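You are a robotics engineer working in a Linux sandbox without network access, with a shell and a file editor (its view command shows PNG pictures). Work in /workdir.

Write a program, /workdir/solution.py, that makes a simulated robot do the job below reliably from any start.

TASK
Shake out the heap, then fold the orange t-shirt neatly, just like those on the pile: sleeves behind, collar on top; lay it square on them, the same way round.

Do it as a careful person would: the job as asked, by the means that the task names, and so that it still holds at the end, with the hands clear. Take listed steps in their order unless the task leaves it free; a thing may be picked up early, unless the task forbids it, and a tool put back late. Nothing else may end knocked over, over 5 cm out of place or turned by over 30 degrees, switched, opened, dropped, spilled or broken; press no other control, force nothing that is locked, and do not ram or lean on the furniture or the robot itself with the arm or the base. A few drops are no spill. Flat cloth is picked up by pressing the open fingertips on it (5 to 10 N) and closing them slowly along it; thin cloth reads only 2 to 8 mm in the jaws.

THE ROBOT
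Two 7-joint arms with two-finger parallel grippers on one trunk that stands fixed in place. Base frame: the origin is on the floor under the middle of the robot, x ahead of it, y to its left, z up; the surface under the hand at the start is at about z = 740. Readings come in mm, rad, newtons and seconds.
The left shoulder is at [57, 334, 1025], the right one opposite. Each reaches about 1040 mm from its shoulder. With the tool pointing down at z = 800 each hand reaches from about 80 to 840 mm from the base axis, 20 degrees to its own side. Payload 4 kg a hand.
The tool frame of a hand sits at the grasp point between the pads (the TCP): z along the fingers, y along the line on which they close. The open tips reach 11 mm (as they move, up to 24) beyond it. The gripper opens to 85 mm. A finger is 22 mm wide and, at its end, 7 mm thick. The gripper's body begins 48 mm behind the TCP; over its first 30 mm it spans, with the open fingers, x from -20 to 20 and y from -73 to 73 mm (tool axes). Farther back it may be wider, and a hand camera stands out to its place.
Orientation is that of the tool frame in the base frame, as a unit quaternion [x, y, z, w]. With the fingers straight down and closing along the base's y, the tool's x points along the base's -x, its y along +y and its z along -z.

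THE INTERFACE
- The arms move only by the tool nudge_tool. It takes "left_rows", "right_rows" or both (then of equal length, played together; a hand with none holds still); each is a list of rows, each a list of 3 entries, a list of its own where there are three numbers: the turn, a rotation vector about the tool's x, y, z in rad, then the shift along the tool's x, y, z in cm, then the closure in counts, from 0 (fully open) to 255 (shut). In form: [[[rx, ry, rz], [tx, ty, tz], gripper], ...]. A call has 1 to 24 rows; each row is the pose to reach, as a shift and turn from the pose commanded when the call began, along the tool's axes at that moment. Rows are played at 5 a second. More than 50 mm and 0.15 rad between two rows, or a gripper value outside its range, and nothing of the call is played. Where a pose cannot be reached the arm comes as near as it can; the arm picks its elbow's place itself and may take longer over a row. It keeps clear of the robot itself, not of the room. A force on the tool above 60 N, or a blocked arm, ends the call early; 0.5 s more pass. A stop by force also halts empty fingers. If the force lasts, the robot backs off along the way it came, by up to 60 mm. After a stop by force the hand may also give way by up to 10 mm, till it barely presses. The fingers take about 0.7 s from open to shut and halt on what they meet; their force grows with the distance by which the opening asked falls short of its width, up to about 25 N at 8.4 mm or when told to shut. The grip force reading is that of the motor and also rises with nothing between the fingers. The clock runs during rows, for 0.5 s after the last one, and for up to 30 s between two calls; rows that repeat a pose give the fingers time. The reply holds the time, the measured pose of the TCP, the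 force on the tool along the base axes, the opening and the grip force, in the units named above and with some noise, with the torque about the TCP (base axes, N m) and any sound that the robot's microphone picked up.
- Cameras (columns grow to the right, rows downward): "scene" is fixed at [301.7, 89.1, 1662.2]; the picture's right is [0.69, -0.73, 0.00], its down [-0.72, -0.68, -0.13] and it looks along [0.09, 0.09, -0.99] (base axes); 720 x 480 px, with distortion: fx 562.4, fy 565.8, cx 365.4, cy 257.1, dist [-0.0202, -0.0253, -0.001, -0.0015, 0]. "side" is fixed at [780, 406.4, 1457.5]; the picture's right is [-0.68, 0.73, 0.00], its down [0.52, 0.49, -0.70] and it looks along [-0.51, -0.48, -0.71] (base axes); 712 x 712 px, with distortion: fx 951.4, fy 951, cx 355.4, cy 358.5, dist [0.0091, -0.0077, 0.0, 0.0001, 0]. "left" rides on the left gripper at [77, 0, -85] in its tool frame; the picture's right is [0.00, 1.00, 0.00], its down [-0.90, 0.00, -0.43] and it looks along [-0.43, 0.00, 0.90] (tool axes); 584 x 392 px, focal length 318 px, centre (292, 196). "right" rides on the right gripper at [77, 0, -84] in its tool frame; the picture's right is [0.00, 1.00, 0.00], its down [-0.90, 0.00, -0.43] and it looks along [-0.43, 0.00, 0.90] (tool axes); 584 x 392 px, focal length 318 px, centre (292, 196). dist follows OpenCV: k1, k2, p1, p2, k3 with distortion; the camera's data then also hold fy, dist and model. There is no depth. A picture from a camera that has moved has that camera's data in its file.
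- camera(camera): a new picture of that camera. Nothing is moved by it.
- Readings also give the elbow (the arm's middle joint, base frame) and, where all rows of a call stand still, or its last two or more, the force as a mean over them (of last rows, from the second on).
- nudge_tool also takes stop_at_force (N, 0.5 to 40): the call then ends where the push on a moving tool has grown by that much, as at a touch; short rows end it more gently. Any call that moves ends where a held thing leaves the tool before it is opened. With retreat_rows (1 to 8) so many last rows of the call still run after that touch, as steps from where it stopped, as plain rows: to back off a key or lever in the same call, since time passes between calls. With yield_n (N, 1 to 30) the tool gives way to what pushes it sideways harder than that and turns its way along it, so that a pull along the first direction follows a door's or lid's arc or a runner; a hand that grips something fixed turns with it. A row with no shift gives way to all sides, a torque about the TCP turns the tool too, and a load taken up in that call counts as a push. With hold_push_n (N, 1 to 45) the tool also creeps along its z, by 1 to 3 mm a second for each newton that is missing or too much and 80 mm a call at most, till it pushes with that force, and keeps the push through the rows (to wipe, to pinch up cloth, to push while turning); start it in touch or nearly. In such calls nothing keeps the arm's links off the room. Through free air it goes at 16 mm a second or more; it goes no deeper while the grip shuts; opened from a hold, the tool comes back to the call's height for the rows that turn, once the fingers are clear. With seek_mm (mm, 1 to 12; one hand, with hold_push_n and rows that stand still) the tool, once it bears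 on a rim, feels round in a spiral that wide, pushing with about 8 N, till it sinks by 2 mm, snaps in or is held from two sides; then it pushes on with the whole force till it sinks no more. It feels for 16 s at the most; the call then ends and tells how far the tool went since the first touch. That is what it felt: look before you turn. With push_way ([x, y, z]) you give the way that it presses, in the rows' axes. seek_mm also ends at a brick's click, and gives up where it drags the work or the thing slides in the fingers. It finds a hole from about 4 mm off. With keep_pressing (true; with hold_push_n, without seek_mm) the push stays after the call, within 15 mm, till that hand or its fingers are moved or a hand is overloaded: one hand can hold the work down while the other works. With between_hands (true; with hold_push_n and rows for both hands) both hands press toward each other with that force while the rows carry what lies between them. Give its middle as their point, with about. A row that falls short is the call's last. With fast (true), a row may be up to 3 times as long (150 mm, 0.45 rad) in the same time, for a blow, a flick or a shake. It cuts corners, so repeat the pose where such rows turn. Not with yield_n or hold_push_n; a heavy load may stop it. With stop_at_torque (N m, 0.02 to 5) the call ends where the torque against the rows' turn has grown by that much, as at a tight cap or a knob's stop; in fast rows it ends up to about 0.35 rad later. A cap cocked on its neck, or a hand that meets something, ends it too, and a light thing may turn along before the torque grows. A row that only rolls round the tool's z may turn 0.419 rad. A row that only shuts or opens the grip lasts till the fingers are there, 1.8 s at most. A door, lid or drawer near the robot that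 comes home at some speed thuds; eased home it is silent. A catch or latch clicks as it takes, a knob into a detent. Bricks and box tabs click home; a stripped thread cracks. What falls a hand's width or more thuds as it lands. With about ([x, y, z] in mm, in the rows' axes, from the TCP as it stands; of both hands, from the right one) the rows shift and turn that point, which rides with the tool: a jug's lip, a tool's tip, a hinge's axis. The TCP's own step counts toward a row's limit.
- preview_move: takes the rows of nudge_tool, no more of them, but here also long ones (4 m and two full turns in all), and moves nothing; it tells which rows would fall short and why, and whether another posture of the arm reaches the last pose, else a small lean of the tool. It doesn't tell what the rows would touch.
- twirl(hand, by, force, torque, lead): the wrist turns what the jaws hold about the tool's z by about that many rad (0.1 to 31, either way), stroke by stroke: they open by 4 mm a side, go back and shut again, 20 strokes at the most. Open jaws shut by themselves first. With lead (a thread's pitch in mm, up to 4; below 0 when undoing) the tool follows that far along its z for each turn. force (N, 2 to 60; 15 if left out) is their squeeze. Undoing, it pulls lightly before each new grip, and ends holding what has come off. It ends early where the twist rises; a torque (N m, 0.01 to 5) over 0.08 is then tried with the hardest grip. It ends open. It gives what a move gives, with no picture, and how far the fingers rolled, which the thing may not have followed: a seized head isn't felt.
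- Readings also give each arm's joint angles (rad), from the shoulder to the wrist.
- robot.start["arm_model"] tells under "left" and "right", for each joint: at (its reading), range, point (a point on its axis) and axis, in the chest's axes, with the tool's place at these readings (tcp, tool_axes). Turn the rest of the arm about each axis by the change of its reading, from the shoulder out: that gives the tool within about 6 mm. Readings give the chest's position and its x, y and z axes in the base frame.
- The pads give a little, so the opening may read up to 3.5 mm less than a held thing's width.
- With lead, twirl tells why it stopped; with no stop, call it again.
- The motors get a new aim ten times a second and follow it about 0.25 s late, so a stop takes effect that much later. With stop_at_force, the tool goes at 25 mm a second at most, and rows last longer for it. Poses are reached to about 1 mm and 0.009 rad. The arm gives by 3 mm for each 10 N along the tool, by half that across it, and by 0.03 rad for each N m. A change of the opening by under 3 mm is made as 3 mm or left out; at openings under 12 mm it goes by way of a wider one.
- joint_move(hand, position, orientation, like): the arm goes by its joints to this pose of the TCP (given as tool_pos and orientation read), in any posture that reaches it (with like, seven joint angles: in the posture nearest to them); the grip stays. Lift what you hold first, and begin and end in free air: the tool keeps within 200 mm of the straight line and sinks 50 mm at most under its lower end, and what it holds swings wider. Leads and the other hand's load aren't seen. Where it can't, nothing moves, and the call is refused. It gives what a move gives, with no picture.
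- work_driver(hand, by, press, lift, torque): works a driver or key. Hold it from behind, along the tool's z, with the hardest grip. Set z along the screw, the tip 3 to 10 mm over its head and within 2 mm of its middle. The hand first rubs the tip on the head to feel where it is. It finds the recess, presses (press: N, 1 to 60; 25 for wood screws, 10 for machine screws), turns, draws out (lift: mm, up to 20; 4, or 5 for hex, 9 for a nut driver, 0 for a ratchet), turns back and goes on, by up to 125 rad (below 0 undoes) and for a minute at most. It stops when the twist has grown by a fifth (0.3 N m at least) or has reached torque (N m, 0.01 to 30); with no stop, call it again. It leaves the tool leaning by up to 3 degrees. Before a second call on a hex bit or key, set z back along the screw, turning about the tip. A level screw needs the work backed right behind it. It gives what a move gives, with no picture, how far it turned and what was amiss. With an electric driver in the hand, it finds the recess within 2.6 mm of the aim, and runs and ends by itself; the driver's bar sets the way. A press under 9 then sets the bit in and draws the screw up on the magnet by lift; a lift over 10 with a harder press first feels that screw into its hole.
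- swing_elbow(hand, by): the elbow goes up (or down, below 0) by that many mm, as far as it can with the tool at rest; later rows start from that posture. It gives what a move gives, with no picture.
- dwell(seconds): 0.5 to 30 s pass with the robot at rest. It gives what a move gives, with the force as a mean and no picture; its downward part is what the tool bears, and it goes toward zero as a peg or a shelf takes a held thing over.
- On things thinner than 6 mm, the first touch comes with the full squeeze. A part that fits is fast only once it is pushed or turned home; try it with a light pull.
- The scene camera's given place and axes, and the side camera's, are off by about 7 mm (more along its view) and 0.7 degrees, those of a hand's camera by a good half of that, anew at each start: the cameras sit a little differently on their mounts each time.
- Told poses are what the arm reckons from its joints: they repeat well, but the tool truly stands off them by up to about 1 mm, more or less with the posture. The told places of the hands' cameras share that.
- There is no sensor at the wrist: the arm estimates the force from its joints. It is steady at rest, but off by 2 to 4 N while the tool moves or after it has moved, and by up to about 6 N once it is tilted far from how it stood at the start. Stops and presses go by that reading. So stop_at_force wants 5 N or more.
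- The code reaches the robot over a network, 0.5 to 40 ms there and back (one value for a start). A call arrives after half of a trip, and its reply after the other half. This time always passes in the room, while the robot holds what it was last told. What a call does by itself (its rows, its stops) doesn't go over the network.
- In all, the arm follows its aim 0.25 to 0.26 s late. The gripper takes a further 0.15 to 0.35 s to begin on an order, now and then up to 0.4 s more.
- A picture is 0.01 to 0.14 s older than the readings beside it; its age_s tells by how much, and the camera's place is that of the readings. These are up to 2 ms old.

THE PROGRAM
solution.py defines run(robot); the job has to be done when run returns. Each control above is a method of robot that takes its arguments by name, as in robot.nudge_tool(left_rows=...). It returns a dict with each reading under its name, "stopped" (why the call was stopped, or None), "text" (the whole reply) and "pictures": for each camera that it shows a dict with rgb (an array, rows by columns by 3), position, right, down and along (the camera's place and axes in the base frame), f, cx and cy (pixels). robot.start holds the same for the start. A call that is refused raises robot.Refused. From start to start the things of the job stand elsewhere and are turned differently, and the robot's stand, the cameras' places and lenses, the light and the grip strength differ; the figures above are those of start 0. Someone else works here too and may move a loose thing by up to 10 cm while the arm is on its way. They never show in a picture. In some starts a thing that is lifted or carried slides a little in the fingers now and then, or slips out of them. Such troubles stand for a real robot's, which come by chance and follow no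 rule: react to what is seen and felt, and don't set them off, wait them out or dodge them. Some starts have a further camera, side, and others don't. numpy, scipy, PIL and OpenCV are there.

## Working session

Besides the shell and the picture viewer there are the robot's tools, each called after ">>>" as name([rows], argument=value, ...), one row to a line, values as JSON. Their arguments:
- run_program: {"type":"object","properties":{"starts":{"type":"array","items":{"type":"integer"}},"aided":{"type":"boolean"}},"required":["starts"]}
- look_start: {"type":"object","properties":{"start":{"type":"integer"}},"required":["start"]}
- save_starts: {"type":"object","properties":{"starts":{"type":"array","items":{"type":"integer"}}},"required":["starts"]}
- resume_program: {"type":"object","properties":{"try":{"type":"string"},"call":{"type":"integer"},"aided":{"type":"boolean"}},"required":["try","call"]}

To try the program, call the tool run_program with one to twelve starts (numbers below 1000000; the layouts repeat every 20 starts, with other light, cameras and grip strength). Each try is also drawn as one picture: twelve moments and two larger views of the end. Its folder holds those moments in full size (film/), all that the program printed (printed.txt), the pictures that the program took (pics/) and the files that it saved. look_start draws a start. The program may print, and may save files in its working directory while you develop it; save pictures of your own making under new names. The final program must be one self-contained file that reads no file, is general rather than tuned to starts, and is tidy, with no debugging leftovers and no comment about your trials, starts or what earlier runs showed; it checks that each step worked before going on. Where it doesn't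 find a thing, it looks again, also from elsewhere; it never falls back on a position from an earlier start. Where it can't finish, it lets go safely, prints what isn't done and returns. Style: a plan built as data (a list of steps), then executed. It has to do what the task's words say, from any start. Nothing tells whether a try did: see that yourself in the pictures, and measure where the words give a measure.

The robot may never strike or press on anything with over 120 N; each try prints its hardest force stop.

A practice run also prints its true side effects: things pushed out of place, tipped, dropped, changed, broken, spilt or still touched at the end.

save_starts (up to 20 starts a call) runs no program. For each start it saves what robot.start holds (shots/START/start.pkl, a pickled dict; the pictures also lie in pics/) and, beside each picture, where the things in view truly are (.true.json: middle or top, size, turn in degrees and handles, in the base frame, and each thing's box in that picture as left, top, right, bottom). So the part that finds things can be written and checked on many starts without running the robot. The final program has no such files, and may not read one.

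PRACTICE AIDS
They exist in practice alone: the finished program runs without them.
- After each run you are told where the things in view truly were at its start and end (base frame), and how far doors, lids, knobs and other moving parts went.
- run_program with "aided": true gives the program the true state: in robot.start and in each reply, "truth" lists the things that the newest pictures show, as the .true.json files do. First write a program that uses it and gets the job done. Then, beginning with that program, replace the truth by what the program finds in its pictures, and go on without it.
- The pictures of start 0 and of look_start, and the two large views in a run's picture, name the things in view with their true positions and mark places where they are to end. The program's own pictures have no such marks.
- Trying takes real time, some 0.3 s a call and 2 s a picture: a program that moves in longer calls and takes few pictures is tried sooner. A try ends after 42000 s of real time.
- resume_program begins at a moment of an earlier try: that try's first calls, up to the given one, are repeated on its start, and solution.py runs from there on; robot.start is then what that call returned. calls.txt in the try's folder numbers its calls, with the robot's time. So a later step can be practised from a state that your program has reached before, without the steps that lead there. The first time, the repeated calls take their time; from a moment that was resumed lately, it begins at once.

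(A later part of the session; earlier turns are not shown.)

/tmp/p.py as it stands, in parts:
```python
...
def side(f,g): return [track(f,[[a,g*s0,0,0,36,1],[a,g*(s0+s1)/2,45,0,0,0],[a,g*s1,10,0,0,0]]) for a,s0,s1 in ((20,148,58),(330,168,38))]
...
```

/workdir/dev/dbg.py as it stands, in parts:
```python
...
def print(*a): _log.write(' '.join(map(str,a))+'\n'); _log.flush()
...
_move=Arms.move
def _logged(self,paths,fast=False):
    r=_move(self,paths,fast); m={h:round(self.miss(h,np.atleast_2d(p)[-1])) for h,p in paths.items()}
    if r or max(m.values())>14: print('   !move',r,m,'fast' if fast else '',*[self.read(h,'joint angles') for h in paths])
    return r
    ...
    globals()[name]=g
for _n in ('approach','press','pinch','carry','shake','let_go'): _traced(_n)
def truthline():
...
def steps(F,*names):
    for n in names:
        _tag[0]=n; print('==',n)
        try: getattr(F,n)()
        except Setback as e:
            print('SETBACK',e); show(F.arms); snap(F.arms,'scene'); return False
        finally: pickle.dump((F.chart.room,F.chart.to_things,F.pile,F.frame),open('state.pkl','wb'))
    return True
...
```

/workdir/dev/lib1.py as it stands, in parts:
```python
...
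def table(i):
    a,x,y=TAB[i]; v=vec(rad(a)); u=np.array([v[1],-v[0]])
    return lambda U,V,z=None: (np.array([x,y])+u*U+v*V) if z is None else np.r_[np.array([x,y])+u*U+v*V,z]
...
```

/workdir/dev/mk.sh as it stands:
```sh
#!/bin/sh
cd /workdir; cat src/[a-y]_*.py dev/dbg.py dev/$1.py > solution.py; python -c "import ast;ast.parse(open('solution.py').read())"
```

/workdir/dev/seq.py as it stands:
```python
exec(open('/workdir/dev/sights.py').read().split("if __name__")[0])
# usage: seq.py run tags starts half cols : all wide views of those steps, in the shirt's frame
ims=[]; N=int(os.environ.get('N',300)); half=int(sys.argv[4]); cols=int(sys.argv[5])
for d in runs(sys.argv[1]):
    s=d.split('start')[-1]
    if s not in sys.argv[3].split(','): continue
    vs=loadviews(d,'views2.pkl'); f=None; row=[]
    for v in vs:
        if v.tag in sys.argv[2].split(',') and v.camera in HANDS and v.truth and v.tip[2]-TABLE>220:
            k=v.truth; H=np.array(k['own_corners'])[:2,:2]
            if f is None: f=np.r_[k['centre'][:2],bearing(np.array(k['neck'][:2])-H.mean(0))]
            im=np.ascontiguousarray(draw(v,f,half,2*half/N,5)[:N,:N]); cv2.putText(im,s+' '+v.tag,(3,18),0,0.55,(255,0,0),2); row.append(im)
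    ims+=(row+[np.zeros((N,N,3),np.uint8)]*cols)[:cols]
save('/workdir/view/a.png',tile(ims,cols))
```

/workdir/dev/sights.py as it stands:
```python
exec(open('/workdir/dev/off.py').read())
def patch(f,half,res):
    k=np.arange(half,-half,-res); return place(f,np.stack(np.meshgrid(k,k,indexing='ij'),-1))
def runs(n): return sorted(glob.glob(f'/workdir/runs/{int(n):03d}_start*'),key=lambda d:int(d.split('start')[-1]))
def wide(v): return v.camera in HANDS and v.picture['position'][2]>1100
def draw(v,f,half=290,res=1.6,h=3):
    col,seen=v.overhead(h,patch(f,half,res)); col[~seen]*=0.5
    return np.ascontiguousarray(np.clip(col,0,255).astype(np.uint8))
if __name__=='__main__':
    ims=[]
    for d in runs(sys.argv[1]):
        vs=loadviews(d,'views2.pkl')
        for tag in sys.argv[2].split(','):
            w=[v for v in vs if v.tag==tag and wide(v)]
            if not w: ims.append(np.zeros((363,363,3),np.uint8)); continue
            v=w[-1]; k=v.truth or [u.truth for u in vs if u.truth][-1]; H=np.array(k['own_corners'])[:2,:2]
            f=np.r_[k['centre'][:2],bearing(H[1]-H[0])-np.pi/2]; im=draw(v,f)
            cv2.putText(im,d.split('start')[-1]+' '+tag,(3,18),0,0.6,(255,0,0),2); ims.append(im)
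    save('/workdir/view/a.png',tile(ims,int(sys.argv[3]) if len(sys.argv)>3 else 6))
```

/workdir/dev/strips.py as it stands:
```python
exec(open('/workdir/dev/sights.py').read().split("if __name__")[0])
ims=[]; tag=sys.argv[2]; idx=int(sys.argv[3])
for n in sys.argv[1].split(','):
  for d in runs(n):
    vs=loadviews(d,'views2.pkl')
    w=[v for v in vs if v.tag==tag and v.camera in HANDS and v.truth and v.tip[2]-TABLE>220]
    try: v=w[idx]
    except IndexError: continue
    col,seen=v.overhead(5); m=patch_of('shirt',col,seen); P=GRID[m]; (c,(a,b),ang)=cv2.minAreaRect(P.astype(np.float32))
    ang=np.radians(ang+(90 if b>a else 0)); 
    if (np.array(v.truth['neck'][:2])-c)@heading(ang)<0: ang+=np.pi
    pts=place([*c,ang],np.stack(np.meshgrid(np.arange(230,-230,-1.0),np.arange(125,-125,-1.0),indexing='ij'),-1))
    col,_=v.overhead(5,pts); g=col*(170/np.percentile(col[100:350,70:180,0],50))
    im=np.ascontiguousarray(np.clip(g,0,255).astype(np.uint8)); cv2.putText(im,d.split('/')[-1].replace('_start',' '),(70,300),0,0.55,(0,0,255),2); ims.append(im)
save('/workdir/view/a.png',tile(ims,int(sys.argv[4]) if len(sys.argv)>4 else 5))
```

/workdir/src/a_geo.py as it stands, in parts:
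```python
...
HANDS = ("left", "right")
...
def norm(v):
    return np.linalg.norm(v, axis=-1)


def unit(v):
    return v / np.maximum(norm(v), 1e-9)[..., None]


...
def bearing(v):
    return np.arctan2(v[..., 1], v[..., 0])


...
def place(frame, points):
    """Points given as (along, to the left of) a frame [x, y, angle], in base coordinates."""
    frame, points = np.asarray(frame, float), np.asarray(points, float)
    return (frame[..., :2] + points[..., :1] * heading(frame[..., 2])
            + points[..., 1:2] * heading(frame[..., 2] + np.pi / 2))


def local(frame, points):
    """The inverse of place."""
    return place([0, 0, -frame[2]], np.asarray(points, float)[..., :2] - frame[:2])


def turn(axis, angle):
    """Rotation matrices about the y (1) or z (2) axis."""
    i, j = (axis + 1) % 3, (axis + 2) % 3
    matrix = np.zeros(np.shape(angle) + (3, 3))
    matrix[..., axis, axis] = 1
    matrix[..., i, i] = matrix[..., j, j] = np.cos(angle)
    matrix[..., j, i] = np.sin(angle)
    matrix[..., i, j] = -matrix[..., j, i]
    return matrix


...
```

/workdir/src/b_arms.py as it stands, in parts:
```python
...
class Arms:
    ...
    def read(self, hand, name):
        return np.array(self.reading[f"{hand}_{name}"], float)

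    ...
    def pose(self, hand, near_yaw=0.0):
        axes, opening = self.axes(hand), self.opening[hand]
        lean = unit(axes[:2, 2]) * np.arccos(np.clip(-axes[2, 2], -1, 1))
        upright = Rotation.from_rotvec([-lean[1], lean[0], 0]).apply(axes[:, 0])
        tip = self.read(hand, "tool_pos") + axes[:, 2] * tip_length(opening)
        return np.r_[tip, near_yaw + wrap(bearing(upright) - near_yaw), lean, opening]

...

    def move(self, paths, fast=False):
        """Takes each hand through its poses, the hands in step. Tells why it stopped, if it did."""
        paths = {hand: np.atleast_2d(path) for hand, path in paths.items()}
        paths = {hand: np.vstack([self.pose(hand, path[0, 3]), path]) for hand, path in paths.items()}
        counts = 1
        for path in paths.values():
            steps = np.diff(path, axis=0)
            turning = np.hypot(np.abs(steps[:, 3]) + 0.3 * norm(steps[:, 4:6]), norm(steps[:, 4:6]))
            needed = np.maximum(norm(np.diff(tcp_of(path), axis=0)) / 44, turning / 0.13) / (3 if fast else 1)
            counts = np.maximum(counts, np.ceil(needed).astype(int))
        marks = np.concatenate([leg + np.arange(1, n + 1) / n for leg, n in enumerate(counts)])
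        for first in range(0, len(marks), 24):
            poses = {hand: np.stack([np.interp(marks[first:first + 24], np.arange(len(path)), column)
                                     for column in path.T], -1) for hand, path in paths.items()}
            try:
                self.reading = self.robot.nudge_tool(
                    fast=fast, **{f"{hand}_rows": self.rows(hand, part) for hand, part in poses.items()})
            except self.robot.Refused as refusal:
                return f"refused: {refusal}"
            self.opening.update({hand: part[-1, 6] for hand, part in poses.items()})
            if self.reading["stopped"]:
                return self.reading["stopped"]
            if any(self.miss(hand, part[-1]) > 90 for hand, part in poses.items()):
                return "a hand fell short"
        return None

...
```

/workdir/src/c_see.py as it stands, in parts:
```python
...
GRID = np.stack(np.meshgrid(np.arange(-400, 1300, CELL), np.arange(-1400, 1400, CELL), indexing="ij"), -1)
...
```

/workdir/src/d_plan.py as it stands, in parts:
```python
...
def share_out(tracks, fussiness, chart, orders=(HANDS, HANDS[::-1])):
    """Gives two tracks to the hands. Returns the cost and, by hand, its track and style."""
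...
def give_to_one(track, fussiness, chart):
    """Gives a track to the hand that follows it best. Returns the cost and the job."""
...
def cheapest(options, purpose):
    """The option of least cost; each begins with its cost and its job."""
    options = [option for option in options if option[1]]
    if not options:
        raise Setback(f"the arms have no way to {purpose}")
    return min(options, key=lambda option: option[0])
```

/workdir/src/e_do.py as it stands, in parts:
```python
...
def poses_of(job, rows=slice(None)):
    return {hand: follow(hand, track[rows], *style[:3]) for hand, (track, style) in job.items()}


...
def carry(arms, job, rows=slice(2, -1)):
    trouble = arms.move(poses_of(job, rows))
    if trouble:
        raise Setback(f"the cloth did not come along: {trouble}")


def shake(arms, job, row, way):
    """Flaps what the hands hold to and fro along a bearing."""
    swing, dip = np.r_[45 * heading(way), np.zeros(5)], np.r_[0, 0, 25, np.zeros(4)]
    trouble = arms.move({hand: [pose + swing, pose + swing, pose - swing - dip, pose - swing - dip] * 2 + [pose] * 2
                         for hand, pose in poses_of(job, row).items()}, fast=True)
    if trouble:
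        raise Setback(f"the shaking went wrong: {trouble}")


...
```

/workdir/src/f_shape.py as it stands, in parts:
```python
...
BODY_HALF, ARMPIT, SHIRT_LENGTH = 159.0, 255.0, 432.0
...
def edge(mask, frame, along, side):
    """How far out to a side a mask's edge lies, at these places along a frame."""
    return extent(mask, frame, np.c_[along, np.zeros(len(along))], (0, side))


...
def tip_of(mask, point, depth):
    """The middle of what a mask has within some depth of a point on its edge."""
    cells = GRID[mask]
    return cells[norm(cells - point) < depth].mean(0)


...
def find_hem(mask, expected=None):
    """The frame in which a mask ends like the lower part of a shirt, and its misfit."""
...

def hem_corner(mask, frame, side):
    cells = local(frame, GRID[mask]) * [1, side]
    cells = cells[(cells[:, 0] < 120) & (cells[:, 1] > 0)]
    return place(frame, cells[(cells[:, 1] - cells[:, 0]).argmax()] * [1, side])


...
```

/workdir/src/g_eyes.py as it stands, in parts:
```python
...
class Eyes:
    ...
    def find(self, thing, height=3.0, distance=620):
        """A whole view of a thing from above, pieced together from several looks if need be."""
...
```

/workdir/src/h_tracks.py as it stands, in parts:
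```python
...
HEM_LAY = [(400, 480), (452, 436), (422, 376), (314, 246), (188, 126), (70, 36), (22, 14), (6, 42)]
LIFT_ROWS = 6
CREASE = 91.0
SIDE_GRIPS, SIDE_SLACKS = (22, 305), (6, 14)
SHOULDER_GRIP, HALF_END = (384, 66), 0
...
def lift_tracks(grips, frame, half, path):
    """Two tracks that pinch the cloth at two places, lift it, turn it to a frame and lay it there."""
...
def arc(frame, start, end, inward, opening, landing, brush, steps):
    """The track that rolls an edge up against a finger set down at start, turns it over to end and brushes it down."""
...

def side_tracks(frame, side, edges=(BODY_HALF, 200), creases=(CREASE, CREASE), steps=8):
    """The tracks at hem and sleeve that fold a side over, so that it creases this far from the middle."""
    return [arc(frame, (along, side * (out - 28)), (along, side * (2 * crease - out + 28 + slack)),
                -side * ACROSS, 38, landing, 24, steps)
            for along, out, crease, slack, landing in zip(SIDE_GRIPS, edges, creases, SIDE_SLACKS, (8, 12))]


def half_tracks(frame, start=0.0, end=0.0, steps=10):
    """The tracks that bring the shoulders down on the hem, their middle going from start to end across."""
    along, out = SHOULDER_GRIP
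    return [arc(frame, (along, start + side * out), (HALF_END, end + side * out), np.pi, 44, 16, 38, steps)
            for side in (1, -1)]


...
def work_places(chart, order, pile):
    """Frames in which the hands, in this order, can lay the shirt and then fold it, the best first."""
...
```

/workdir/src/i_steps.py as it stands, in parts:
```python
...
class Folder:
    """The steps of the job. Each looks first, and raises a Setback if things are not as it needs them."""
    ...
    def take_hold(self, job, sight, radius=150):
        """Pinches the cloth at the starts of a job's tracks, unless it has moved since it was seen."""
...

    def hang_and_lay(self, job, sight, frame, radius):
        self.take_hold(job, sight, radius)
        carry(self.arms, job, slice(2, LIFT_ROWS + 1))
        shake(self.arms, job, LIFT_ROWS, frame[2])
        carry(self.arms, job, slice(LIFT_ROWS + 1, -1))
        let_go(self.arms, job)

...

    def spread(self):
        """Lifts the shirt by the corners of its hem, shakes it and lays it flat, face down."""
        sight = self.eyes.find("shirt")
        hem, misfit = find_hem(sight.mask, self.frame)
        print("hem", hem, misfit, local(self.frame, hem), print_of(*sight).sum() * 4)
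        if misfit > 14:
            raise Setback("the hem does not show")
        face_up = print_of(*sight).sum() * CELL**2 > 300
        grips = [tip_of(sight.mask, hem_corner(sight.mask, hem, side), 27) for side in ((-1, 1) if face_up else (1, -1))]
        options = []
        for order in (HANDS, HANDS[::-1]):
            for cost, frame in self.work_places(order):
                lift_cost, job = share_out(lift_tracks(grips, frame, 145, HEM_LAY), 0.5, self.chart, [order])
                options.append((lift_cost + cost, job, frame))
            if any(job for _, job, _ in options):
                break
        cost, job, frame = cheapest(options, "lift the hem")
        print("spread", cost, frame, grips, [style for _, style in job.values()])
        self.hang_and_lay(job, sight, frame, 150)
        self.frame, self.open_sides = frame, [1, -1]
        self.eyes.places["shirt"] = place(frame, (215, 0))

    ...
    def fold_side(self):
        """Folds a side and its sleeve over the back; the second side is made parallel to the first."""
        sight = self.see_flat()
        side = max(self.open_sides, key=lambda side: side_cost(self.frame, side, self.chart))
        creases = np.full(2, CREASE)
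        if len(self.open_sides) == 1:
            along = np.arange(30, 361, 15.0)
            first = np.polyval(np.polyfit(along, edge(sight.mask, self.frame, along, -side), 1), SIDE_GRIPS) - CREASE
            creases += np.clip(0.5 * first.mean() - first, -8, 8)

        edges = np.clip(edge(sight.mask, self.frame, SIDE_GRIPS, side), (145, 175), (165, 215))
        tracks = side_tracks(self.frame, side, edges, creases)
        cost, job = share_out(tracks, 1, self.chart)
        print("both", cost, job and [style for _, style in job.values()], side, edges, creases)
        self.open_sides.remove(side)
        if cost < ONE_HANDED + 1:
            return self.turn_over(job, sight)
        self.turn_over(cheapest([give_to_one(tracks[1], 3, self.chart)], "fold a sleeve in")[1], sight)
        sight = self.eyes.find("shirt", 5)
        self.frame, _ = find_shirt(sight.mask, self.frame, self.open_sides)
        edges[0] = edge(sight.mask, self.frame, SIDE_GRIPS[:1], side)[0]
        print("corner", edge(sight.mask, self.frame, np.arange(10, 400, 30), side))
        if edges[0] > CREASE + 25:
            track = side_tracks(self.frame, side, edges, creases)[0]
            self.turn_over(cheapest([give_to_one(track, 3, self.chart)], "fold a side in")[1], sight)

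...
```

```bash
cd /workdir; cp -r src src_030; python - <<'E'
import re
def sub(f,a,b,n=1):
    s=open(f).read(); assert s.count(a)>=1,(f,a); open(f,'w').write(s.replace(a,b) if n==0 else s.replace(a,b,n))
sub('src/b_arms.py','def move(self, paths, fast=False):','def move(self, paths, fast=False, **stops):')
sub('src/b_arms.py','fast=fast, **{f"','fast=fast, **stops, **{f"')
sub('dev/dbg.py','def _logged(self,paths,fast=False):\n    r=_move(self,paths,fast)','def _logged(self,paths,fast=False,**k):\n    r=_move(self,paths,fast,**k)')
sub('dev/dbg.py',"'shake','let_go')","'shake','let_go','stretch')")
sub('src/e_do.py','def shake(arms','''def stretch(arms, job, row, width):
    """Draws the hands apart at a row till the cloth is taut, or to a width. Returns the job, widened so far."""
    middle = np.mean([track[row, :2] for track, _ in job.values()], axis=0)

    def widened(to):
        return {hand: (track + np.r_[middle + to / 2 * unit(track[row, :2] - middle) - track[row, :2], np.zeros(5)], style)
                for hand, (track, style) in job.items()}

    arms.move(poses_of(widened(width), row), stop_at_force=6)
    return widened(norm(arms.pose("left")[:2] - arms.pose("right")[:2]) - 20)


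def shake(arms''')
sub('src/h_tracks.py','''CREASE = 91.0
SIDE_GRIPS, SIDE_SLACKS = (22, 305), (6, 14)''','''SIDE_GRIPS, CREASES, SIDE_SLACKS = (22, 340), np.array([84.0, 91.0]), (6, 12)''')
sub('src/h_tracks.py','edges=(BODY_HALF, 200), creases=(CREASE, CREASE), steps=8):','edges=(BODY_HALF, 200), creases=CREASES, steps=8):')
sub('src/i_steps.py','''        creases = np.full(2, CREASE)''','''        creases = CREASES.copy()''')
sub('src/i_steps.py','SIDE_GRIPS) - CREASE\n','SIDE_GRIPS) - CREASES\n')
sub('src/i_steps.py','''        edges[0] = edge(sight.mask, self.frame, SIDE_GRIPS[:1], side)[0]
        print("corner", edge(sight.mask, self.frame, np.arange(10, 400, 30), side))
        if edges[0] > CREASE + 25:
            track = side_tracks(self.frame, side, edges, creases)[0]
''','''        corner = hem_corner(sight.mask, self.frame, side, 0.5)
        print("corner", edge(sight.mask, self.frame, np.arange(10, 400, 30), side), local(self.frame, corner))
        if side * local(self.frame, corner)[1] > creases[0] + 35:
            track = corner_track(self.frame, side, local(self.frame, tip_of(sight.mask, corner, 50)), creases[0])
''')
sub('src/f_shape.py','''def hem_corner(mask, frame, side):
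    cells = local(frame, GRID[mask]) * [1, side]
    cells = cells[(cells[:, 0] < 120) & (cells[:, 1] > 0)]
    return place(frame, cells[(cells[:, 1] - cells[:, 0]).argmax()] * [1, side])''','''def hem_corner(mask, frame, side, slope=1.0):
    """The corner on one side of the end that a frame points away from."""
    cells = local(frame, GRID[mask])
    cells = cells[cells[:, 0] < cells[:, 0].min() + 120]
    return place(frame, cells[(side * cells[:, 1] - slope * cells[:, 0]).argmax()])''')
sub('src/h_tracks.py','def half_tracks(','''def corner_track(frame, side, grip, crease):
    """The track that brings a hem corner, which has stayed behind, after the rest of its side."""
    end = np.array([SIDE_GRIPS[0], side * (2 * crease - BODY_HALF + 21 + SIDE_SLACKS[0])])
    return arc(frame, grip, end, bearing(end - grip), 38, 8, 24, 8)


def half_tracks(''')
sub('src/a_geo.py','def turn(axis','''def facing_back(frame, along):
    """The frame that stands this far along another and points the other way."""
    return np.r_[place(frame, (along, 0)), frame[2] + np.pi]


def turn(axis''')
sub('src/i_steps.py','''    def hang_and_lay(self, job, sight, frame, radius):
        self.take_hold(job, sight, radius)
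        carry(self.arms, job, slice(2, LIFT_ROWS + 1))
''','''    def hang_and_lay(self, job, sight, frame, radius, width=None):
        self.take_hold(job, sight, radius)
        carry(self.arms, job, slice(2, LIFT_ROWS + 1))
        if width:
            job = stretch(self.arms, job, LIFT_ROWS, width)
''')
sub('src/i_steps.py','''    def spread(self):''','''    def undo_folds(self):
        """Lets a badly folded shirt fall open from its collar, and draws it out over the table."""
        sight = self.eyes.find("shirt", distance=520)
        cells = local(self.frame, GRID[sight.mask])
        collar = cells[cells[:, 0] > cells[:, 0].max() - 45].mean(0)
        grips = [place(self.frame, collar + (0, side)) for side in (-1, 1)]
        options = []
        for cost, frame in self.work_places(HANDS):
            lift_cost, job = give_to_one(lift_tracks(grips, facing_back(frame, 460), 0, HEM_LAY)[0], 1, self.chart)
            options.append((lift_cost + cost, job, frame))
        cost, job, frame = cheapest(options, "lift the collar")
        print("NOTE undo", round(cost, 1), list(job), collar)
        self.hang_and_lay(job, sight, frame, 150)
        self.frame, self.eyes.places["shirt"] = frame, place(frame, (230, 0))

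    def air(self):
        """Takes the shirt by the corners that trailed, draws it taut, shakes it and lays it down again."""
        sight = self.eyes.find("shirt")
        print("NOTE hem", round(find_hem(sight.mask)[1], 1), "area", sight.mask.sum() * 4 // 1000)
        if find_hem(sight.mask)[1] < 5:
            self.frame = find_hem(sight.mask)[0]
            return
        grips = [tip_of(sight.mask, hem_corner(sight.mask, self.frame, side), 27) for side in (1, -1)]
        half = min(norm(grips[0] - grips[1]) / 2, 192)
        options = []
        for cost, frame in self.work_places(HANDS):
            for way, order in ((frame, HANDS), (facing_back(frame, 440), HANDS[::-1])):
                for held in (grips, grips[::-1]):
                    lift_cost, job = share_out(lift_tracks(held, way, half, HEM_LAY), 0.3, self.chart, [order])
                    options.append((lift_cost + 0.3 * cost, job, way))
        cost, job, frame = cheapest(options, "lift the shirt")
        print("NOTE air", round(cost, 1), round(2 * half))
        self.hang_and_lay(job, sight, frame, 150, 400)
        self.frame, self.eyes.places["shirt"] = facing_back(frame, 400), place(frame, (215, 0))

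    def spread(self):''')
E
cat > dev/x8.py <<'E'
def run(robot):
    F=Folder(robot)
    steps(F,'survey','shake_out','spread','fold_side','fold_side','undo_folds','air','air','air','air','spread','fold_side','fold_side','see_flat')
E
dev/mk.sh x8; grep -n "CREASE\b" src/*.py
```

```text
(no output)
```

>>> run_program(starts=[62,66,69,70,74,75,76,78], aided=true)

```text
start 62: the program ran to its end; ended at 116 s after 51 calls; force stops 0; side effects: small tee is still touched; picture: runs/031_start62/film.png
truly, at the start (base frame, mm): small orange t-shirt middle [651.0, 142.0, 772.0], its own corners (two of the hem, then the upper outer ends) [[729.0, 158.0, 741.0], [658.0, 140.0, 741.0], [589.0, 233.0, 741.0], [716.0, 74.0, 741.0]], the middle of its top edge [565.0, 154.0, 745.0], 21% lying open; squeezer cone middle [623.0, 419.0, 773.0], turned -83.0 degrees; pip ring middle [710.0, 429.0, 759.0], turned -83.0 degrees; squeezer beaker middle [655.0, 528.0, 787.0], turned -83.0 degrees
truly, at the end (base frame, mm): small orange t-shirt middle [742.0, 110.0, 757.0], its own corners (two of the hem, then the upper outer ends) [[615.0, -84.0, 745.0], [598.0, 210.0, 850.0], [770.0, 342.0, 749.0], [829.0, -85.0, 751.0]], the middle of its top edge [696.0, 126.0, 748.0], 56% lying open; folded teal t-shirt middle [702.0, -230.0, 783.0], turned -113.0 degrees; folded blue t-shirt middle [709.0, -224.0, 762.0], turned -118.0 degrees; linen board middle [703.0, -219.0, 746.0], turned -114.0 degrees; squeezer cone middle [623.0, 419.0, 773.0], turned -83.0 degrees; pip ring middle [710.0, 429.0, 759.0], turned -83.0 degrees; squeezer cover middle [812.0, 438.0, 785.0], turned -83.0 degrees; squeezer board middle [721.0, 487.0, 746.0],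 turned -83.0 degrees; squeezer beaker middle [655.0, 528.0, 787.0], turned -83.0 degrees; squeezer strainer middle [779.0, 548.0, 765.0], turned -83.0 degrees

start 66: the program ran to its end; ended at 333 s after 139 calls; force stops 0; side effects: none; picture: runs/031_start66/film.png
truly, at the start (base frame, mm): small orange t-shirt middle [605.0, -477.0, 772.0], its own corners (two of the hem, then the upper outer ends) [[656.0, -538.0, 741.0], [606.0, -485.0, 741.0], [655.0, -379.0, 741.0], [576.0, -567.0, 741.0]], the middle of its top edge [573.0, -396.0, 745.0], 21% lying open; folded teal t-shirt middle [365.0, -734.0, 783.0], turned -128.0 degrees; folded blue t-shirt middle [377.0, -737.0, 762.0], turned -131.0 degrees; linen board middle [372.0, -733.0, 746.0], turned -129.0 degrees
truly, at the end (base frame, mm): small orange t-shirt middle [597.0, -486.0, 745.0], its own corners (two of the hem, then the upper outer ends) [[606.0, -718.0, 752.0], [383.0, -542.0, 757.0], [502.0, -256.0, 724.0], [756.0, -505.0, 748.0]], the middle of its top edge [736.0, -345.0, 747.0], 85% lying open

start 69: the program ran to its end; ended at 352 s after 140 calls; force stops 0; side effects: none; picture: runs/031_start69/film.png
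truly, at the start (base frame, mm): small orange t-shirt middle [525.0, -381.0, 772.0], its own corners (two of the hem, then the upper outer ends) [[600.0, -358.0, 741.0], [532.0, -383.0, 741.0], [453.0, -298.0, 741.0], [597.0, -443.0, 741.0]], the middle of its top edge [438.0, -380.0, 745.0], 21% lying open; squeezer beaker middle [586.0, -21.0, 787.0], turned -87.0 degrees; squeezer cone middle [546.0, -127.0, 773.0], turned -87.0 degrees; pip ring middle [633.0, -122.0, 759.0], turned -87.0 degrees; squeezer board middle [648.0, -66.0, 746.0], turned -87.0 degrees; squeezer strainer middle [711.0, -9.0, 765.0], turned -87.0 degrees; squeezer cover middle [736.0, -121.0, 785.0], turned -87.0 degrees; folded teal t-shirt middle [575.0, -848.0, 783.0], turned -74.0 degrees; folded blue t-shirt middle [585.0, -835.0, 762.0], turned -77.0 degrees; linen board middle [579.0, -842.0, 746.0], turned -75.0 degrees
truly, at the end (base frame, mm): small orange t-shirt middle [731.0, -521.0, 756.0], its own corners (two of the hem, then the upper outer ends) [[561.0, -662.0, 751.0], [721.0, -532.0, 764.0], [776.0, -416.0, 741.0], [821.0, -591.0, 750.0]], the middle of its top edge [852.0, -480.0, 746.0], 39% lying open

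start 70: the program ran to its end; ended at 447 s after 154 calls; force stops 0; side effects: none; picture: runs/031_start70/film.png
truly, at the start (base frame, mm): small orange t-shirt middle [572.0, -113.0, 772.0], its own corners (two of the hem, then the upper outer ends) [[650.0, -128.0, 741.0], [578.0, -118.0, 741.0], [548.0, -5.0, 741.0], [607.0, -201.0, 741.0]], the middle of its top edge [496.0, -70.0, 745.0], 21% lying open; squeezer cone middle [600.0, 202.0, 773.0], turned -96.0 degrees; squeezer beaker middle [655.0, 301.0, 787.0], turned -96.0 degrees; pip ring middle [686.0, 193.0, 759.0], turned -96.0 degrees; folded teal t-shirt middle [498.0, -463.0, 783.0], turned -92.0 degrees; folded blue t-shirt middle [511.0, -458.0, 762.0], turned -95.0 degrees; squeezer board middle [710.0, 247.0, 746.0], turned -96.0 degrees; linen board middle [504.0, -459.0, 746.0], turned -93.0 degrees; squeezer cover middle [788.0, 178.0, 785.0], turned -96.0 degrees; squeezer strainer middle [780.0, 293.0, 765.0], turned -96.0 degrees
truly, at the end (base frame, mm): small orange t-shirt middle [628.0, -201.0, 755.0], its own corners (two of the hem, then the upper outer ends) [[719.0, -79.0, 742.0], [637.0, -79.0, 744.0], [463.0, -300.0, 744.0], [702.0, -173.0, 762.0]], the middle of its top edge [691.0, -212.0, 784.0], 43% lying open; squeezer beaker middle [655.0, 301.0, 787.0], turned -96.0 degrees

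start 74: the program ran to its end; ended at 487 s after 198 calls; force stops 0; side effects: none; picture: runs/031_start74/film.png
truly, at the start (base frame, mm): small orange t-shirt middle [570.0, -464.0, 772.0], its own corners (two of the hem, then the upper outer ends) [[649.0, -453.0, 741.0], [577.0, -467.0, 741.0], [513.0, -370.0, 741.0], [631.0, -536.0, 741.0]], the middle of its top edge [485.0, -448.0, 745.0], 21% lying open; squeezer beaker middle [646.0, -73.0, 787.0], turned -96.0 degrees; squeezer cone middle [590.0, -172.0, 773.0], turned -96.0 degrees; pip ring middle [677.0, -181.0, 759.0], turned -96.0 degrees; squeezer board middle [700.0, -127.0, 746.0], turned -96.0 degrees; squeezer strainer middle [771.0, -81.0, 765.0], turned -96.0 degrees; squeezer cover middle [779.0, -196.0, 785.0], turned -96.0 degrees
truly, at the end (base frame, mm): small orange t-shirt middle [567.0, -493.0, 750.0], its own corners (two of the hem, then the upper outer ends) [[363.0, -499.0, 757.0], [389.0, -473.0, 758.0], [695.0, -509.0, 756.0], [666.0, -578.0, 765.0]], the middle of its top edge [767.0, -488.0, 742.0], 48% lying open

start 75: the program ran to its end; ended at 214 s after 87 calls; force stops 0; side effects: none; picture: runs/031_start75/film.png
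truly, at the start (base frame, mm): small orange t-shirt middle [530.0, -412.0, 772.0], its own corners (two of the hem, then the upper outer ends) [[572.0, -479.0, 741.0], [530.0, -419.0, 741.0], [592.0, -321.0, 741.0], [489.0, -497.0, 741.0]], the middle of its top edge [509.0, -327.0, 745.0], 21% lying open; folded teal t-shirt middle [210.0, -686.0, 783.0], turned -146.0 degrees; folded blue t-shirt middle [216.0, -695.0, 762.0], turned -148.0 degrees; linen board middle [217.0, -688.0, 746.0], turned -147.0 degrees
truly, at the end (base frame, mm): small orange t-shirt middle [508.0, -494.0, 748.0], its own corners (two of the hem, then the upper outer ends) [[348.0, -654.0, 757.0], [319.0, -589.0, 761.0], [566.0, -411.0, 763.0], [585.0, -462.0, 752.0]], the middle of its top edge [661.0, -368.0, 742.0], 51% lying open; squeezer cone middle [748.0, -315.0, 773.0], turned -142.0 degrees; pip ring middle [802.0, -383.0, 759.0], turned -142.0 degrees; squeezer cover middle [863.0, -466.0, 785.0], turned -142.0 degrees; squeezer board middle [857.0, -362.0, 746.0], turned -142.0 degrees; squeezer beaker middle [858.0, -285.0, 787.0], turned -142.0 degrees; squeezer strainer middle [939.0, -380.0, 765.0], turned -142.0 degrees

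start 76: the program ran to its end; ended at 437 s after 167 calls; force stops 0; side effects: none; picture: runs/031_start76/film.png
truly, at the start (base frame, mm): small orange t-shirt middle [641.0, -28.0, 772.0], its own corners (two of the hem, then the upper outer ends) [[713.0, -60.0, 741.0], [645.0, -34.0, 741.0], [642.0, 82.0, 741.0], [654.0, -121.0, 741.0]], the middle of its top edge [577.0, 31.0, 745.0], 21% lying open; folded teal t-shirt middle [607.0, -394.0, 783.0], turned -78.0 degrees; folded blue t-shirt middle [617.0, -383.0, 762.0], turned -81.0 degrees; squeezer cone middle [706.0, 285.0, 773.0], turned -94.0 degrees
truly, at the end (base frame, mm): small orange t-shirt middle [679.0, -5.0, 749.0], its own corners (two of the hem, then the upper outer ends) [[668.0, 205.0, 774.0], [753.0, 199.0, 754.0], [768.0, -109.0, 752.0], [672.0, -106.0, 758.0]], the middle of its top edge [673.0, -203.0, 742.0], 51% lying open; folded teal t-shirt middle [607.0, -394.0, 783.0], turned -78.0 degrees; folded blue t-shirt middle [617.0, -383.0, 762.0], turned -81.0 degrees; linen board middle [611.0, -389.0, 746.0], turned -79.0 degrees

start 78: the program ran to its end; ended at 332 s after 133 calls; force stops 0; side effects: none; picture: runs/031_start78/film.png
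truly, at the start (base frame, mm): small orange t-shirt middle [451.0, 421.0, 772.0], its own corners (two of the hem, then the upper outer ends) [[487.0, 492.0, 741.0], [457.0, 425.0, 741.0], [341.0, 429.0, 741.0], [545.0, 430.0, 741.0]], the middle of its top edge [389.0, 361.0, 745.0], 21% lying open; squeezer cone middle [319.0, 687.0, 773.0], turned -50.0 degrees; pip ring middle [386.0, 743.0, 759.0], turned -50.0 degrees; squeezer beaker middle [287.0, 796.0, 787.0], turned -50.0 degrees
truly, at the end (base frame, mm): small orange t-shirt middle [514.0, 465.0, 748.0], its own corners (two of the hem, then the upper outer ends) [[615.0, 272.0, 742.0], [698.0, 369.0, 742.0], [474.0, 596.0, 741.0], [400.0, 371.0, 743.0]], the middle of its top edge [401.0, 574.0, 744.0], 67% lying open; folded teal t-shirt middle [767.0, 145.0, 783.0], turned -49.0 degrees; folded blue t-shirt middle [772.0, 154.0, 762.0], turned -52.0 degrees; linen board middle [768.0, 152.0, 746.0], turned -51.0 degrees; squeezer cover middle [467.0, 807.0, 785.0], turned -50.0 degrees; pip ring middle [386.0, 743.0, 759.0], turned -50.0 degrees; squeezer cone middle [319.0, 687.0, 773.0], turned -50.0 degrees
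```

```bash
cd /workdir; python dev/brief.py 31; grep -h "stretch" runs/031_*/log.txt | cut -c1-150; tail -12 runs/031_start62/log.txt | cut -c1-220;  N=190 python dev/seq.py 31 undo_folds,air,spread 66,69,70,74,75,76,78 300 8
```

```text
62 | |shake c3.22 w4.0/3.2 |spread c11.6 !move None {'left': 3, 'right': 17} !move None {'left': 2, 'right': 17} w3.6/22.4 !move stopped in row 4 (right hand): the held thing left the tool; the commanded pose is now the measured one  SETBACK the cloth did not come along: stopped in row 4 (right hand): the held thing left the tool; the command
66 | |shake c4.92 w3.2/3.7 |spread c12.9 w3.7/4.4 |side m2.54 c100. w3.9 w3.7 |side m2.74 c0.77 w3.7/3.7 |undo_folds NOTE undo 13.1 ['right'] [404.53   8.2 ] w3.2 |air NOTE hem 10.1 area 63 NOTE air 6.4 95 w3.7/6.0 !move stopped in row 2 (right hand): the force on the tool changed by as much as was asked; the commanded pose |air NOTE hem 8.4 area 81 NOTE air 4.1 325 w4.8/3.2 |air NOTE hem 2.8 area 115 |air NOTE hem 2.8 area 115 |spread c12.7 w4.8/3.2 |side m10.5 SETBACK the shirt does not lie flat on its face
69 | |shake c3.67 w6.0/4.4 |spread c10.4 w2.8/3.9 |side m3.32 c100. w4.4 w3.2 |side m2.52 c1.48 w3.2/5.3 |undo_folds NOTE undo 10.1 ['right'] [401.6    1.43] w2.3 |air NOTE hem 9.2 area 49 NOTE air 3.7 124 w3.7/3.7 !move stopped in row 2 (left hand): the force on the tool changed by as much as was asked; the commanded pose  |air NOTE hem 8.6 area 74 NOTE air 3.4 185 w3.9/4.4 !move stopped in row 2 (left hand): the force on the tool changed by as much as was asked; the commanded pose  |air NOTE hem 9.4 area 96 NOTE air 3.7 256 w3.9/3.9 !move stopped in row 2 (left hand): the force on the tool changed by as much as was asked; the commanded pose  |air NOTE hem 11.7 area 56 SETBACK the arms have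 no way to lift the shirt
70 | |shake c2.04 w4.4/2.4 |spread c5.88 w2.4/3.1 |side m3.26 c1.05 chg600 w3.1/4.4 |side m2.28 c0.36 w3.7/3.1 |undo_folds NOTE undo 6.1 ['right'] [405.11  22.75] w2.4 |air NOTE hem 7.4 area 61 NOTE air 2.2 204 w4.4/4.1 !move stopped in row 1 (left hand): the held thing left the tool; the commanded pose is now the measured one { |air NOTE hem 8.3 area 62 NOTE air 2.4 159 w4.1/4.8 !move stopped in row 1 (left hand): the force on the tool changed by as much as was asked; the commanded pose  |air NOTE hem 7.2 area 70 NOTE air 2.2 195 w3.7/4.1 !move stopped in row 1 (right hand): the force on the tool changed by as much as was asked; the commanded pose |air NOTE hem 6.0 area 75 NOTE air 2.1 184 w4.1/4.8 !move stopped in row 2 (left hand): the force on the tool changed by as much as was asked; the commanded pose  |spread SETBACK the hem does not show
74 | |shake c4.94 w4.0/3.2 |spread c13.3 w2.8/2.4 |side m4.92 c100. w3.2 w2.4 |side m5.11 c1.06 w2.4/4.0 |undo_folds NOTE undo 12.7 ['right'] [411.54  -5.42] w2.4 |air NOTE hem 9.0 area 49 NOTE air 9.6 88 w6.0/2.4 !move stopped in row 1 (right hand): the force on the tool changed by as much as was asked; the commanded pose |air NOTE hem 7.9 area 42 NOTE air 6.5 140 w2.0/4.4 !move stopped in row 1 (right hand): the force on the tool changed by as much as was asked; the commanded pose |air NOTE hem 10.2 area 99 NOTE air 7.4 200 w1.6/4.4 !move stopped in row 2 (right hand): the force on the tool changed by as much as was asked; the commanded pose |air NOTE hem 6.9 area 115 NOTE air 5.8 263 w5.2/2.0 !move stopped in row 2 (left hand): the force on the tool changed by as much as was asked; the commanded pose  |spread c16.5 w2.0/4.0 |side m6.20 c100. w1.6 w4.4 |side m6.21 c1.20 w2.8/4.8 |see_flat m6.89
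75 | |shake c4.74 w2.3/4.0 |spread c13.2 w3.6/4.0 |side m4.41 c100. w5.6 w2.9 |side m3.97 c2.00 w3.6/4.8 |undo_folds NOTE undo 13.8 ['right'] [402.84   0.63] chg2524 SETBACK the shirt has been moved
76 | |shake c2.63 w4.0/4.5 |spread c7.21 w3.2/4.5 |side m2.55 c1.81 w5.2/4.8 |side m3.91 c0.37 w2.8/4.0 |undo_folds NOTE undo 6.9 ['left'] [415.7   -8.25] w3.2 |air NOTE hem 9.6 area 48 NOTE air 3.2 138 chg872 w3.5/4.0 !move stopped in row 2 (right hand): the force on the tool changed by as much as was asked; the commanded pose |air NOTE hem 8.9 area 80 NOTE air 2.5 301 w4.5/5.2 !move stopped in row 2 (right hand): the force on the tool changed by as much as was asked; the commanded pose |air NOTE hem 2.1 area 133 |air NOTE hem 2.3 area 137 |spread c7.64 w4.5/3.2 |side m5.27 c2.25 w3.2/2.5 |side m3.64 c0.43 w2.8/4.0 |see_flat m4.62
78 | |shake c3.80 w3.5/5.5 |spread c8.06 w3.1/4.3 |side m2.12 c100. w3.5 w2.7 |side m1.53 c1.17 w3.5/2.0 |undo_folds NOTE undo 8.4 ['left'] [402.14  -1.87] w2.7 |air NOTE hem 14.1 area 58 NOTE air 3.7 104 w3.9/3.5 !move stopped in row 1 (left hand): the force on the tool changed by as much as was asked; the commanded pose  |air NOTE hem 9.1 area 58 NOTE air 3.1 115 w5.1/5.1 !move stopped in row 2 (left hand): the force on the tool changed by as much as was asked; the commanded pose  |air NOTE hem 10.0 area 96 NOTE air 2.7 254 SETBACK the left arm found no way: it found no way there; nothing moved
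[ 40] stretch t 232.7 l p[ 427 -535 1225] F[3.6, -1.5, 0.0] w3.7 r p[ 561 -657 1223] F[-4.3, 1.1, 0.5] w5.3
[ 33] stretch t 268.9 l p[ 585 -209 1227] F[4.3, -0.9, 1.6] w4.4 r p[ 882 -476 1228] F[-6.1, -2.0, -1.5] w3.2
[ 33] stretch t 242.7 l p[ 694 -252 1226] F[0.1, -1.1, -1.1] w3.7 r p[ 826 -404 1225] F[-6.4, 5.4, -0.7] w3.7
[ 31] stretch t 283.6 l p[ 683 -235 1223] F[1.5, 0.1, 1.3] w3.9 r p[ 838 -419 1226] F[-6.0, 4.1, -0.8] w4.4
[ 16] stretch t 331.1 l p[ 659 -208 1226] F[-0.5, 1.5, -0.1] w0.0 r p[ 863 -450 1228] F[-1.6, 1.9, -2.4] w3.7
[ 17] stretch t 265.0 l p[ 487   77 1226] F[-0.5, 1.6, 2.9] w0.0 r p[ 745   50 1226] F[0.0, 0.7, -1.1] w4.1
[ 27] stretch t 324.0 l p[ 517   73 1227] F[1.5, 1.0, 1.2] w4.1 r p[ 714   56 1225] F[-3.5, 0.6, -3.6] w2.7
[ 16] stretch t 374.9 l p[ 497   76 1228] F[1.8, 1.2, 1.4] w3.1 r p[ 736   52 1227] F[-3.7, 1.4, -1.3] w3.7
[ 24] stretch t 427.5 l p[ 496   79 1227] F[2.6, 1.7, 1.6] w3.7 r p[ 735   52 1226] F[-4.2, 0.7, -2.1] w4.1
[ 17] stretch t 248.9 l p[ 423 -579 1224] F[5.3, -3.6, -2.3] w4.8 r p[ 502 -631 1223] F[-1.9, 3.3, 0.4] w2.0
[ 14] stretch t 291.1 l p[ 578 -255 1224] F[4.8, -2.6, -1.2] w2.0 r p[ 706 -331 1221] F[-2.7, 2.9, -1.1] w4.0
[ 21] stretch t 335.1 l p[ 744 -327 1228] F[2.3, -4.6, -1.8] w1.6 r p[ 771 -607 1225] F[2.8, 4.3, 0.8] w4.4
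[ 19] stretch t 376.6 l p[ 748 -304 1227] F[1.1, -3.0, -1.5] w4.8 r p[ 772 -629 1225] F[0.2, 4.9, -1.2] w1.6
[ 31] stretch t 278.8 l p[ 786  150 1223] F[1.7, -1.2, -0.2] w3.5 r p[ 568  173 1222] F[-2.0, -0.1, -1.6] w2.5
[ 26] stretch t 329.4 l p[ 809 -219 1229] F[0.0, -2.5, -3.4] w4.5 r p[ 465 -181 1225] F[1.3, -1.1, -2.6] w4.5
[ 26] stretch t 254.6 l p[ 724  361 1222] F[-1.3, -1.8, 0.0] w3.9 r p[ 624  257 1219] F[1.0, 3.4, -0.4] w3.5
[ 26] stretch t 298.1 l p[ 731  359 1220] F[-2.3, -0.7, -0.1] w4.3 r p[ 604  245 1220] F[-1.0, 3.2, 0.4] w2.3
spread 11.64021829474999 [480.    66.     0.21] [array([590.3 , 198.98]), array([654.93, -90.68])] [array([-3.14,  0.  ,  0.  ,  0.45]), array([ 0.26, -0.3 ,  0.  ,  0.45])]
[ 27] approach t 100.9 l p[589 198 850] F[0.0, 3.0, -1.6] w38.0 r p[655 -91 853] F[-3.4, -2.3, 0.3] w38.0
changes [np.float64(0.0), np.float64(0.0)]
   !move None {'left': 3, 'right': 17}  [-0.06  0.96 -0.55  1.46  0.58  0.88  0.68] [ 0.34  1.11 -0.49  1.03  0.81  1.2   1.11]
[ 24] press t 103.2 l p[591 199 742] F[0.1, 1.6, 1.7] w38.0 r p[659 -88 757] F[-2.6, -3.1, 21.3] w43.6
   !move None {'left': 2, 'right': 17}  [-0.06  0.96 -0.55  1.45  0.57  0.89  0.68] [ 0.33  1.12 -0.52  1.02  0.84  1.21  1.1 ]
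[198] pinch t 114.2 l p[589 200 743] F[0.2, -0.2, -0.3] w3.6 r p[659 -88 757] F[9.4, 4.5, 40.5] w22.4
   !move stopped in row 4 (right hand): the held thing left the tool; the commanded pose is now the measured one {'left': 525, 'right': 586}  [-0.1   0.83 -0.64  1.33  0.5   1.14  0.77] [ 0.34  1.1  -0.54  0.84  0.76  1.
[ 19] carry t 115.5 l p[601 203 849] F[1.6, 1.4, -3.1] w3.6 r p[657 -93 820] F[-0.6, 0.1, 0.1] w0.0
SETBACK the cloth did not come along: stopped in row 4 (right hand): the held thing left the tool; the commanded pose is now the measured one
[  0]  t 115.5 l p[601 203 849] F[1.6, 1.4, -3.1] w3.6 r p[657 -93 820] F[-0.6, 0.1, 0.1] w0.0
   truth [[615, -84, 745], [598, 210, 850], [770, 342, 749], [829, -86, 751]] neck [696.0, 126.0, 748.0] open 0.56 top 865.0
```

View /workdir/view/a.png

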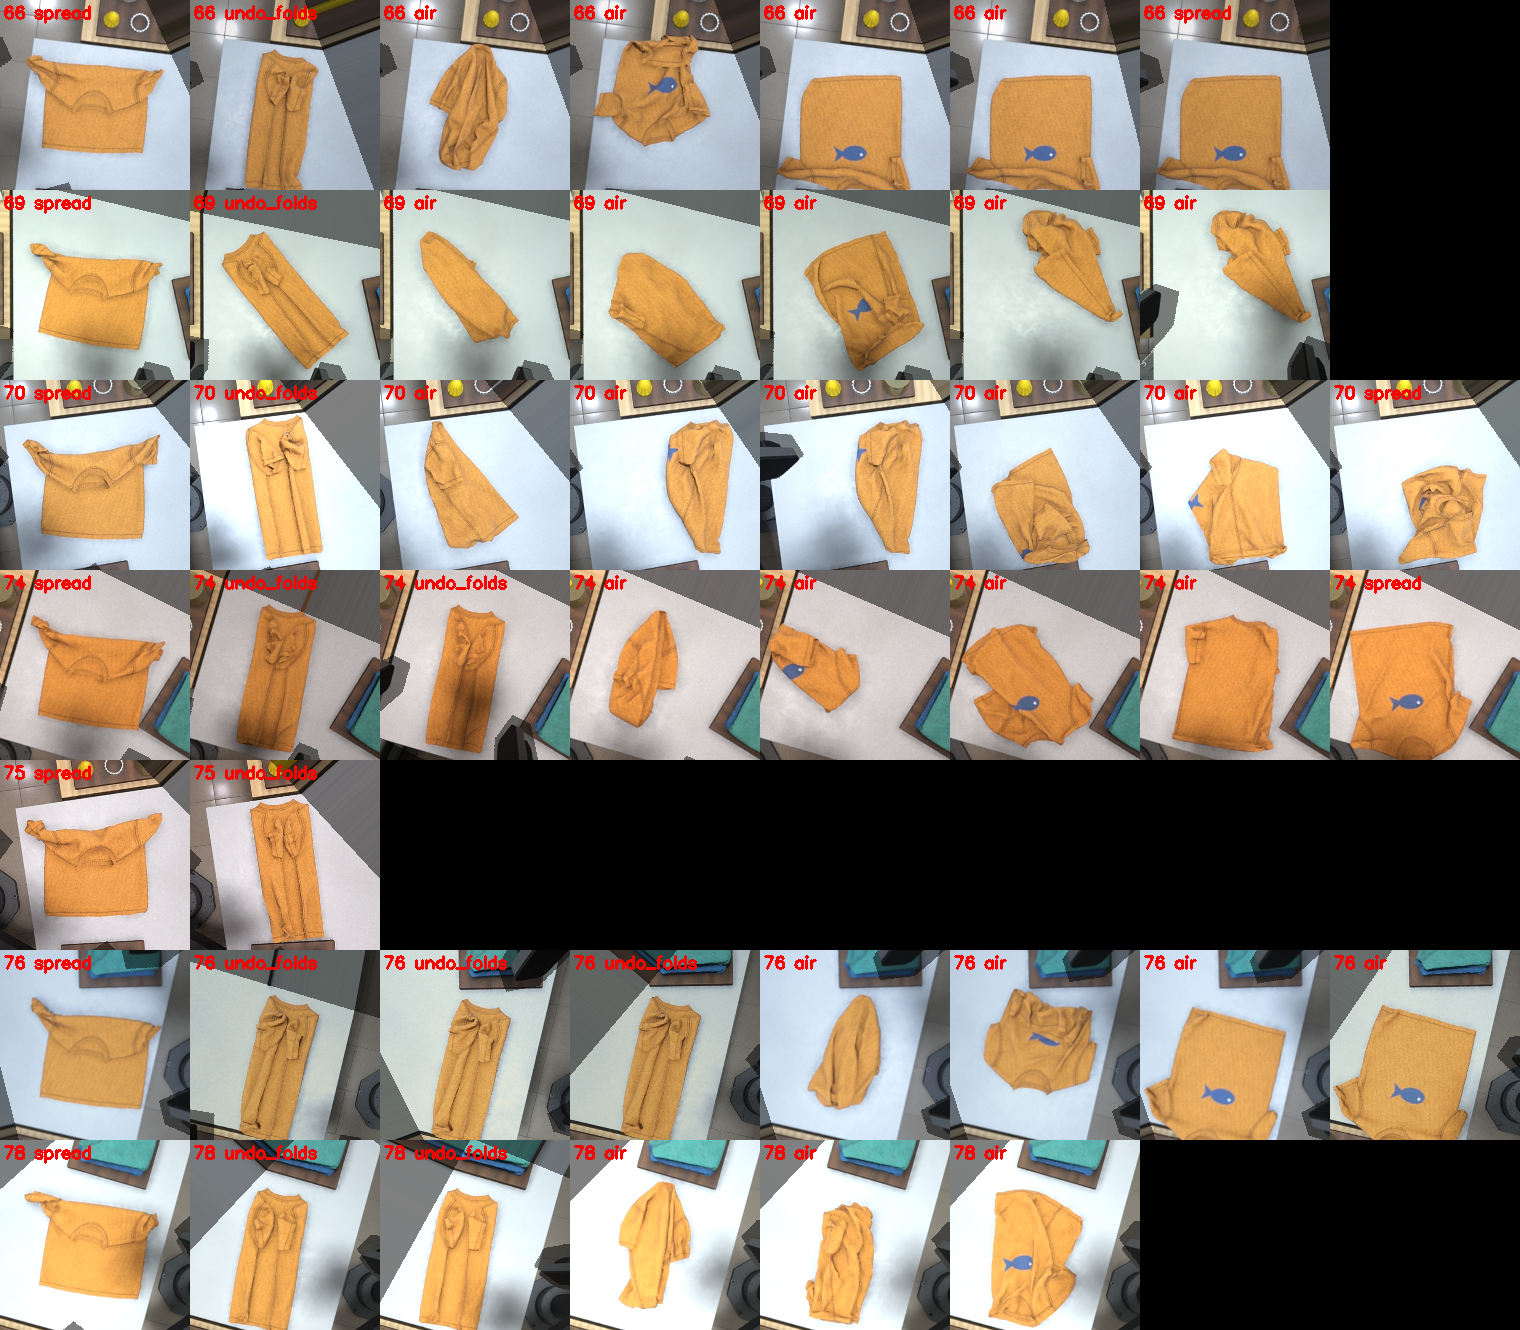

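```bash
cd /workdir; python dev/strips.py 31 undo_folds 0 7; cp view/a.png view/b.png;  N=250 python dev/seq.py 31 fold_side 66,69,70,74,75,76,78 260 3; python - <<'E'
import cv2,numpy as np
a=cv2.imread('/workdir/view/a.png'); b=cv2.imread('/workdir/view/b.png')
a=np.vstack([np.hstack([a[i*250:i*250+250,j*250:j*250+250] for i in range(7)]) for j in range(3)])
cv2.imwrite('/workdir/view/a.png',np.vstack([a,b]))
E
```

```text
(no output)
```

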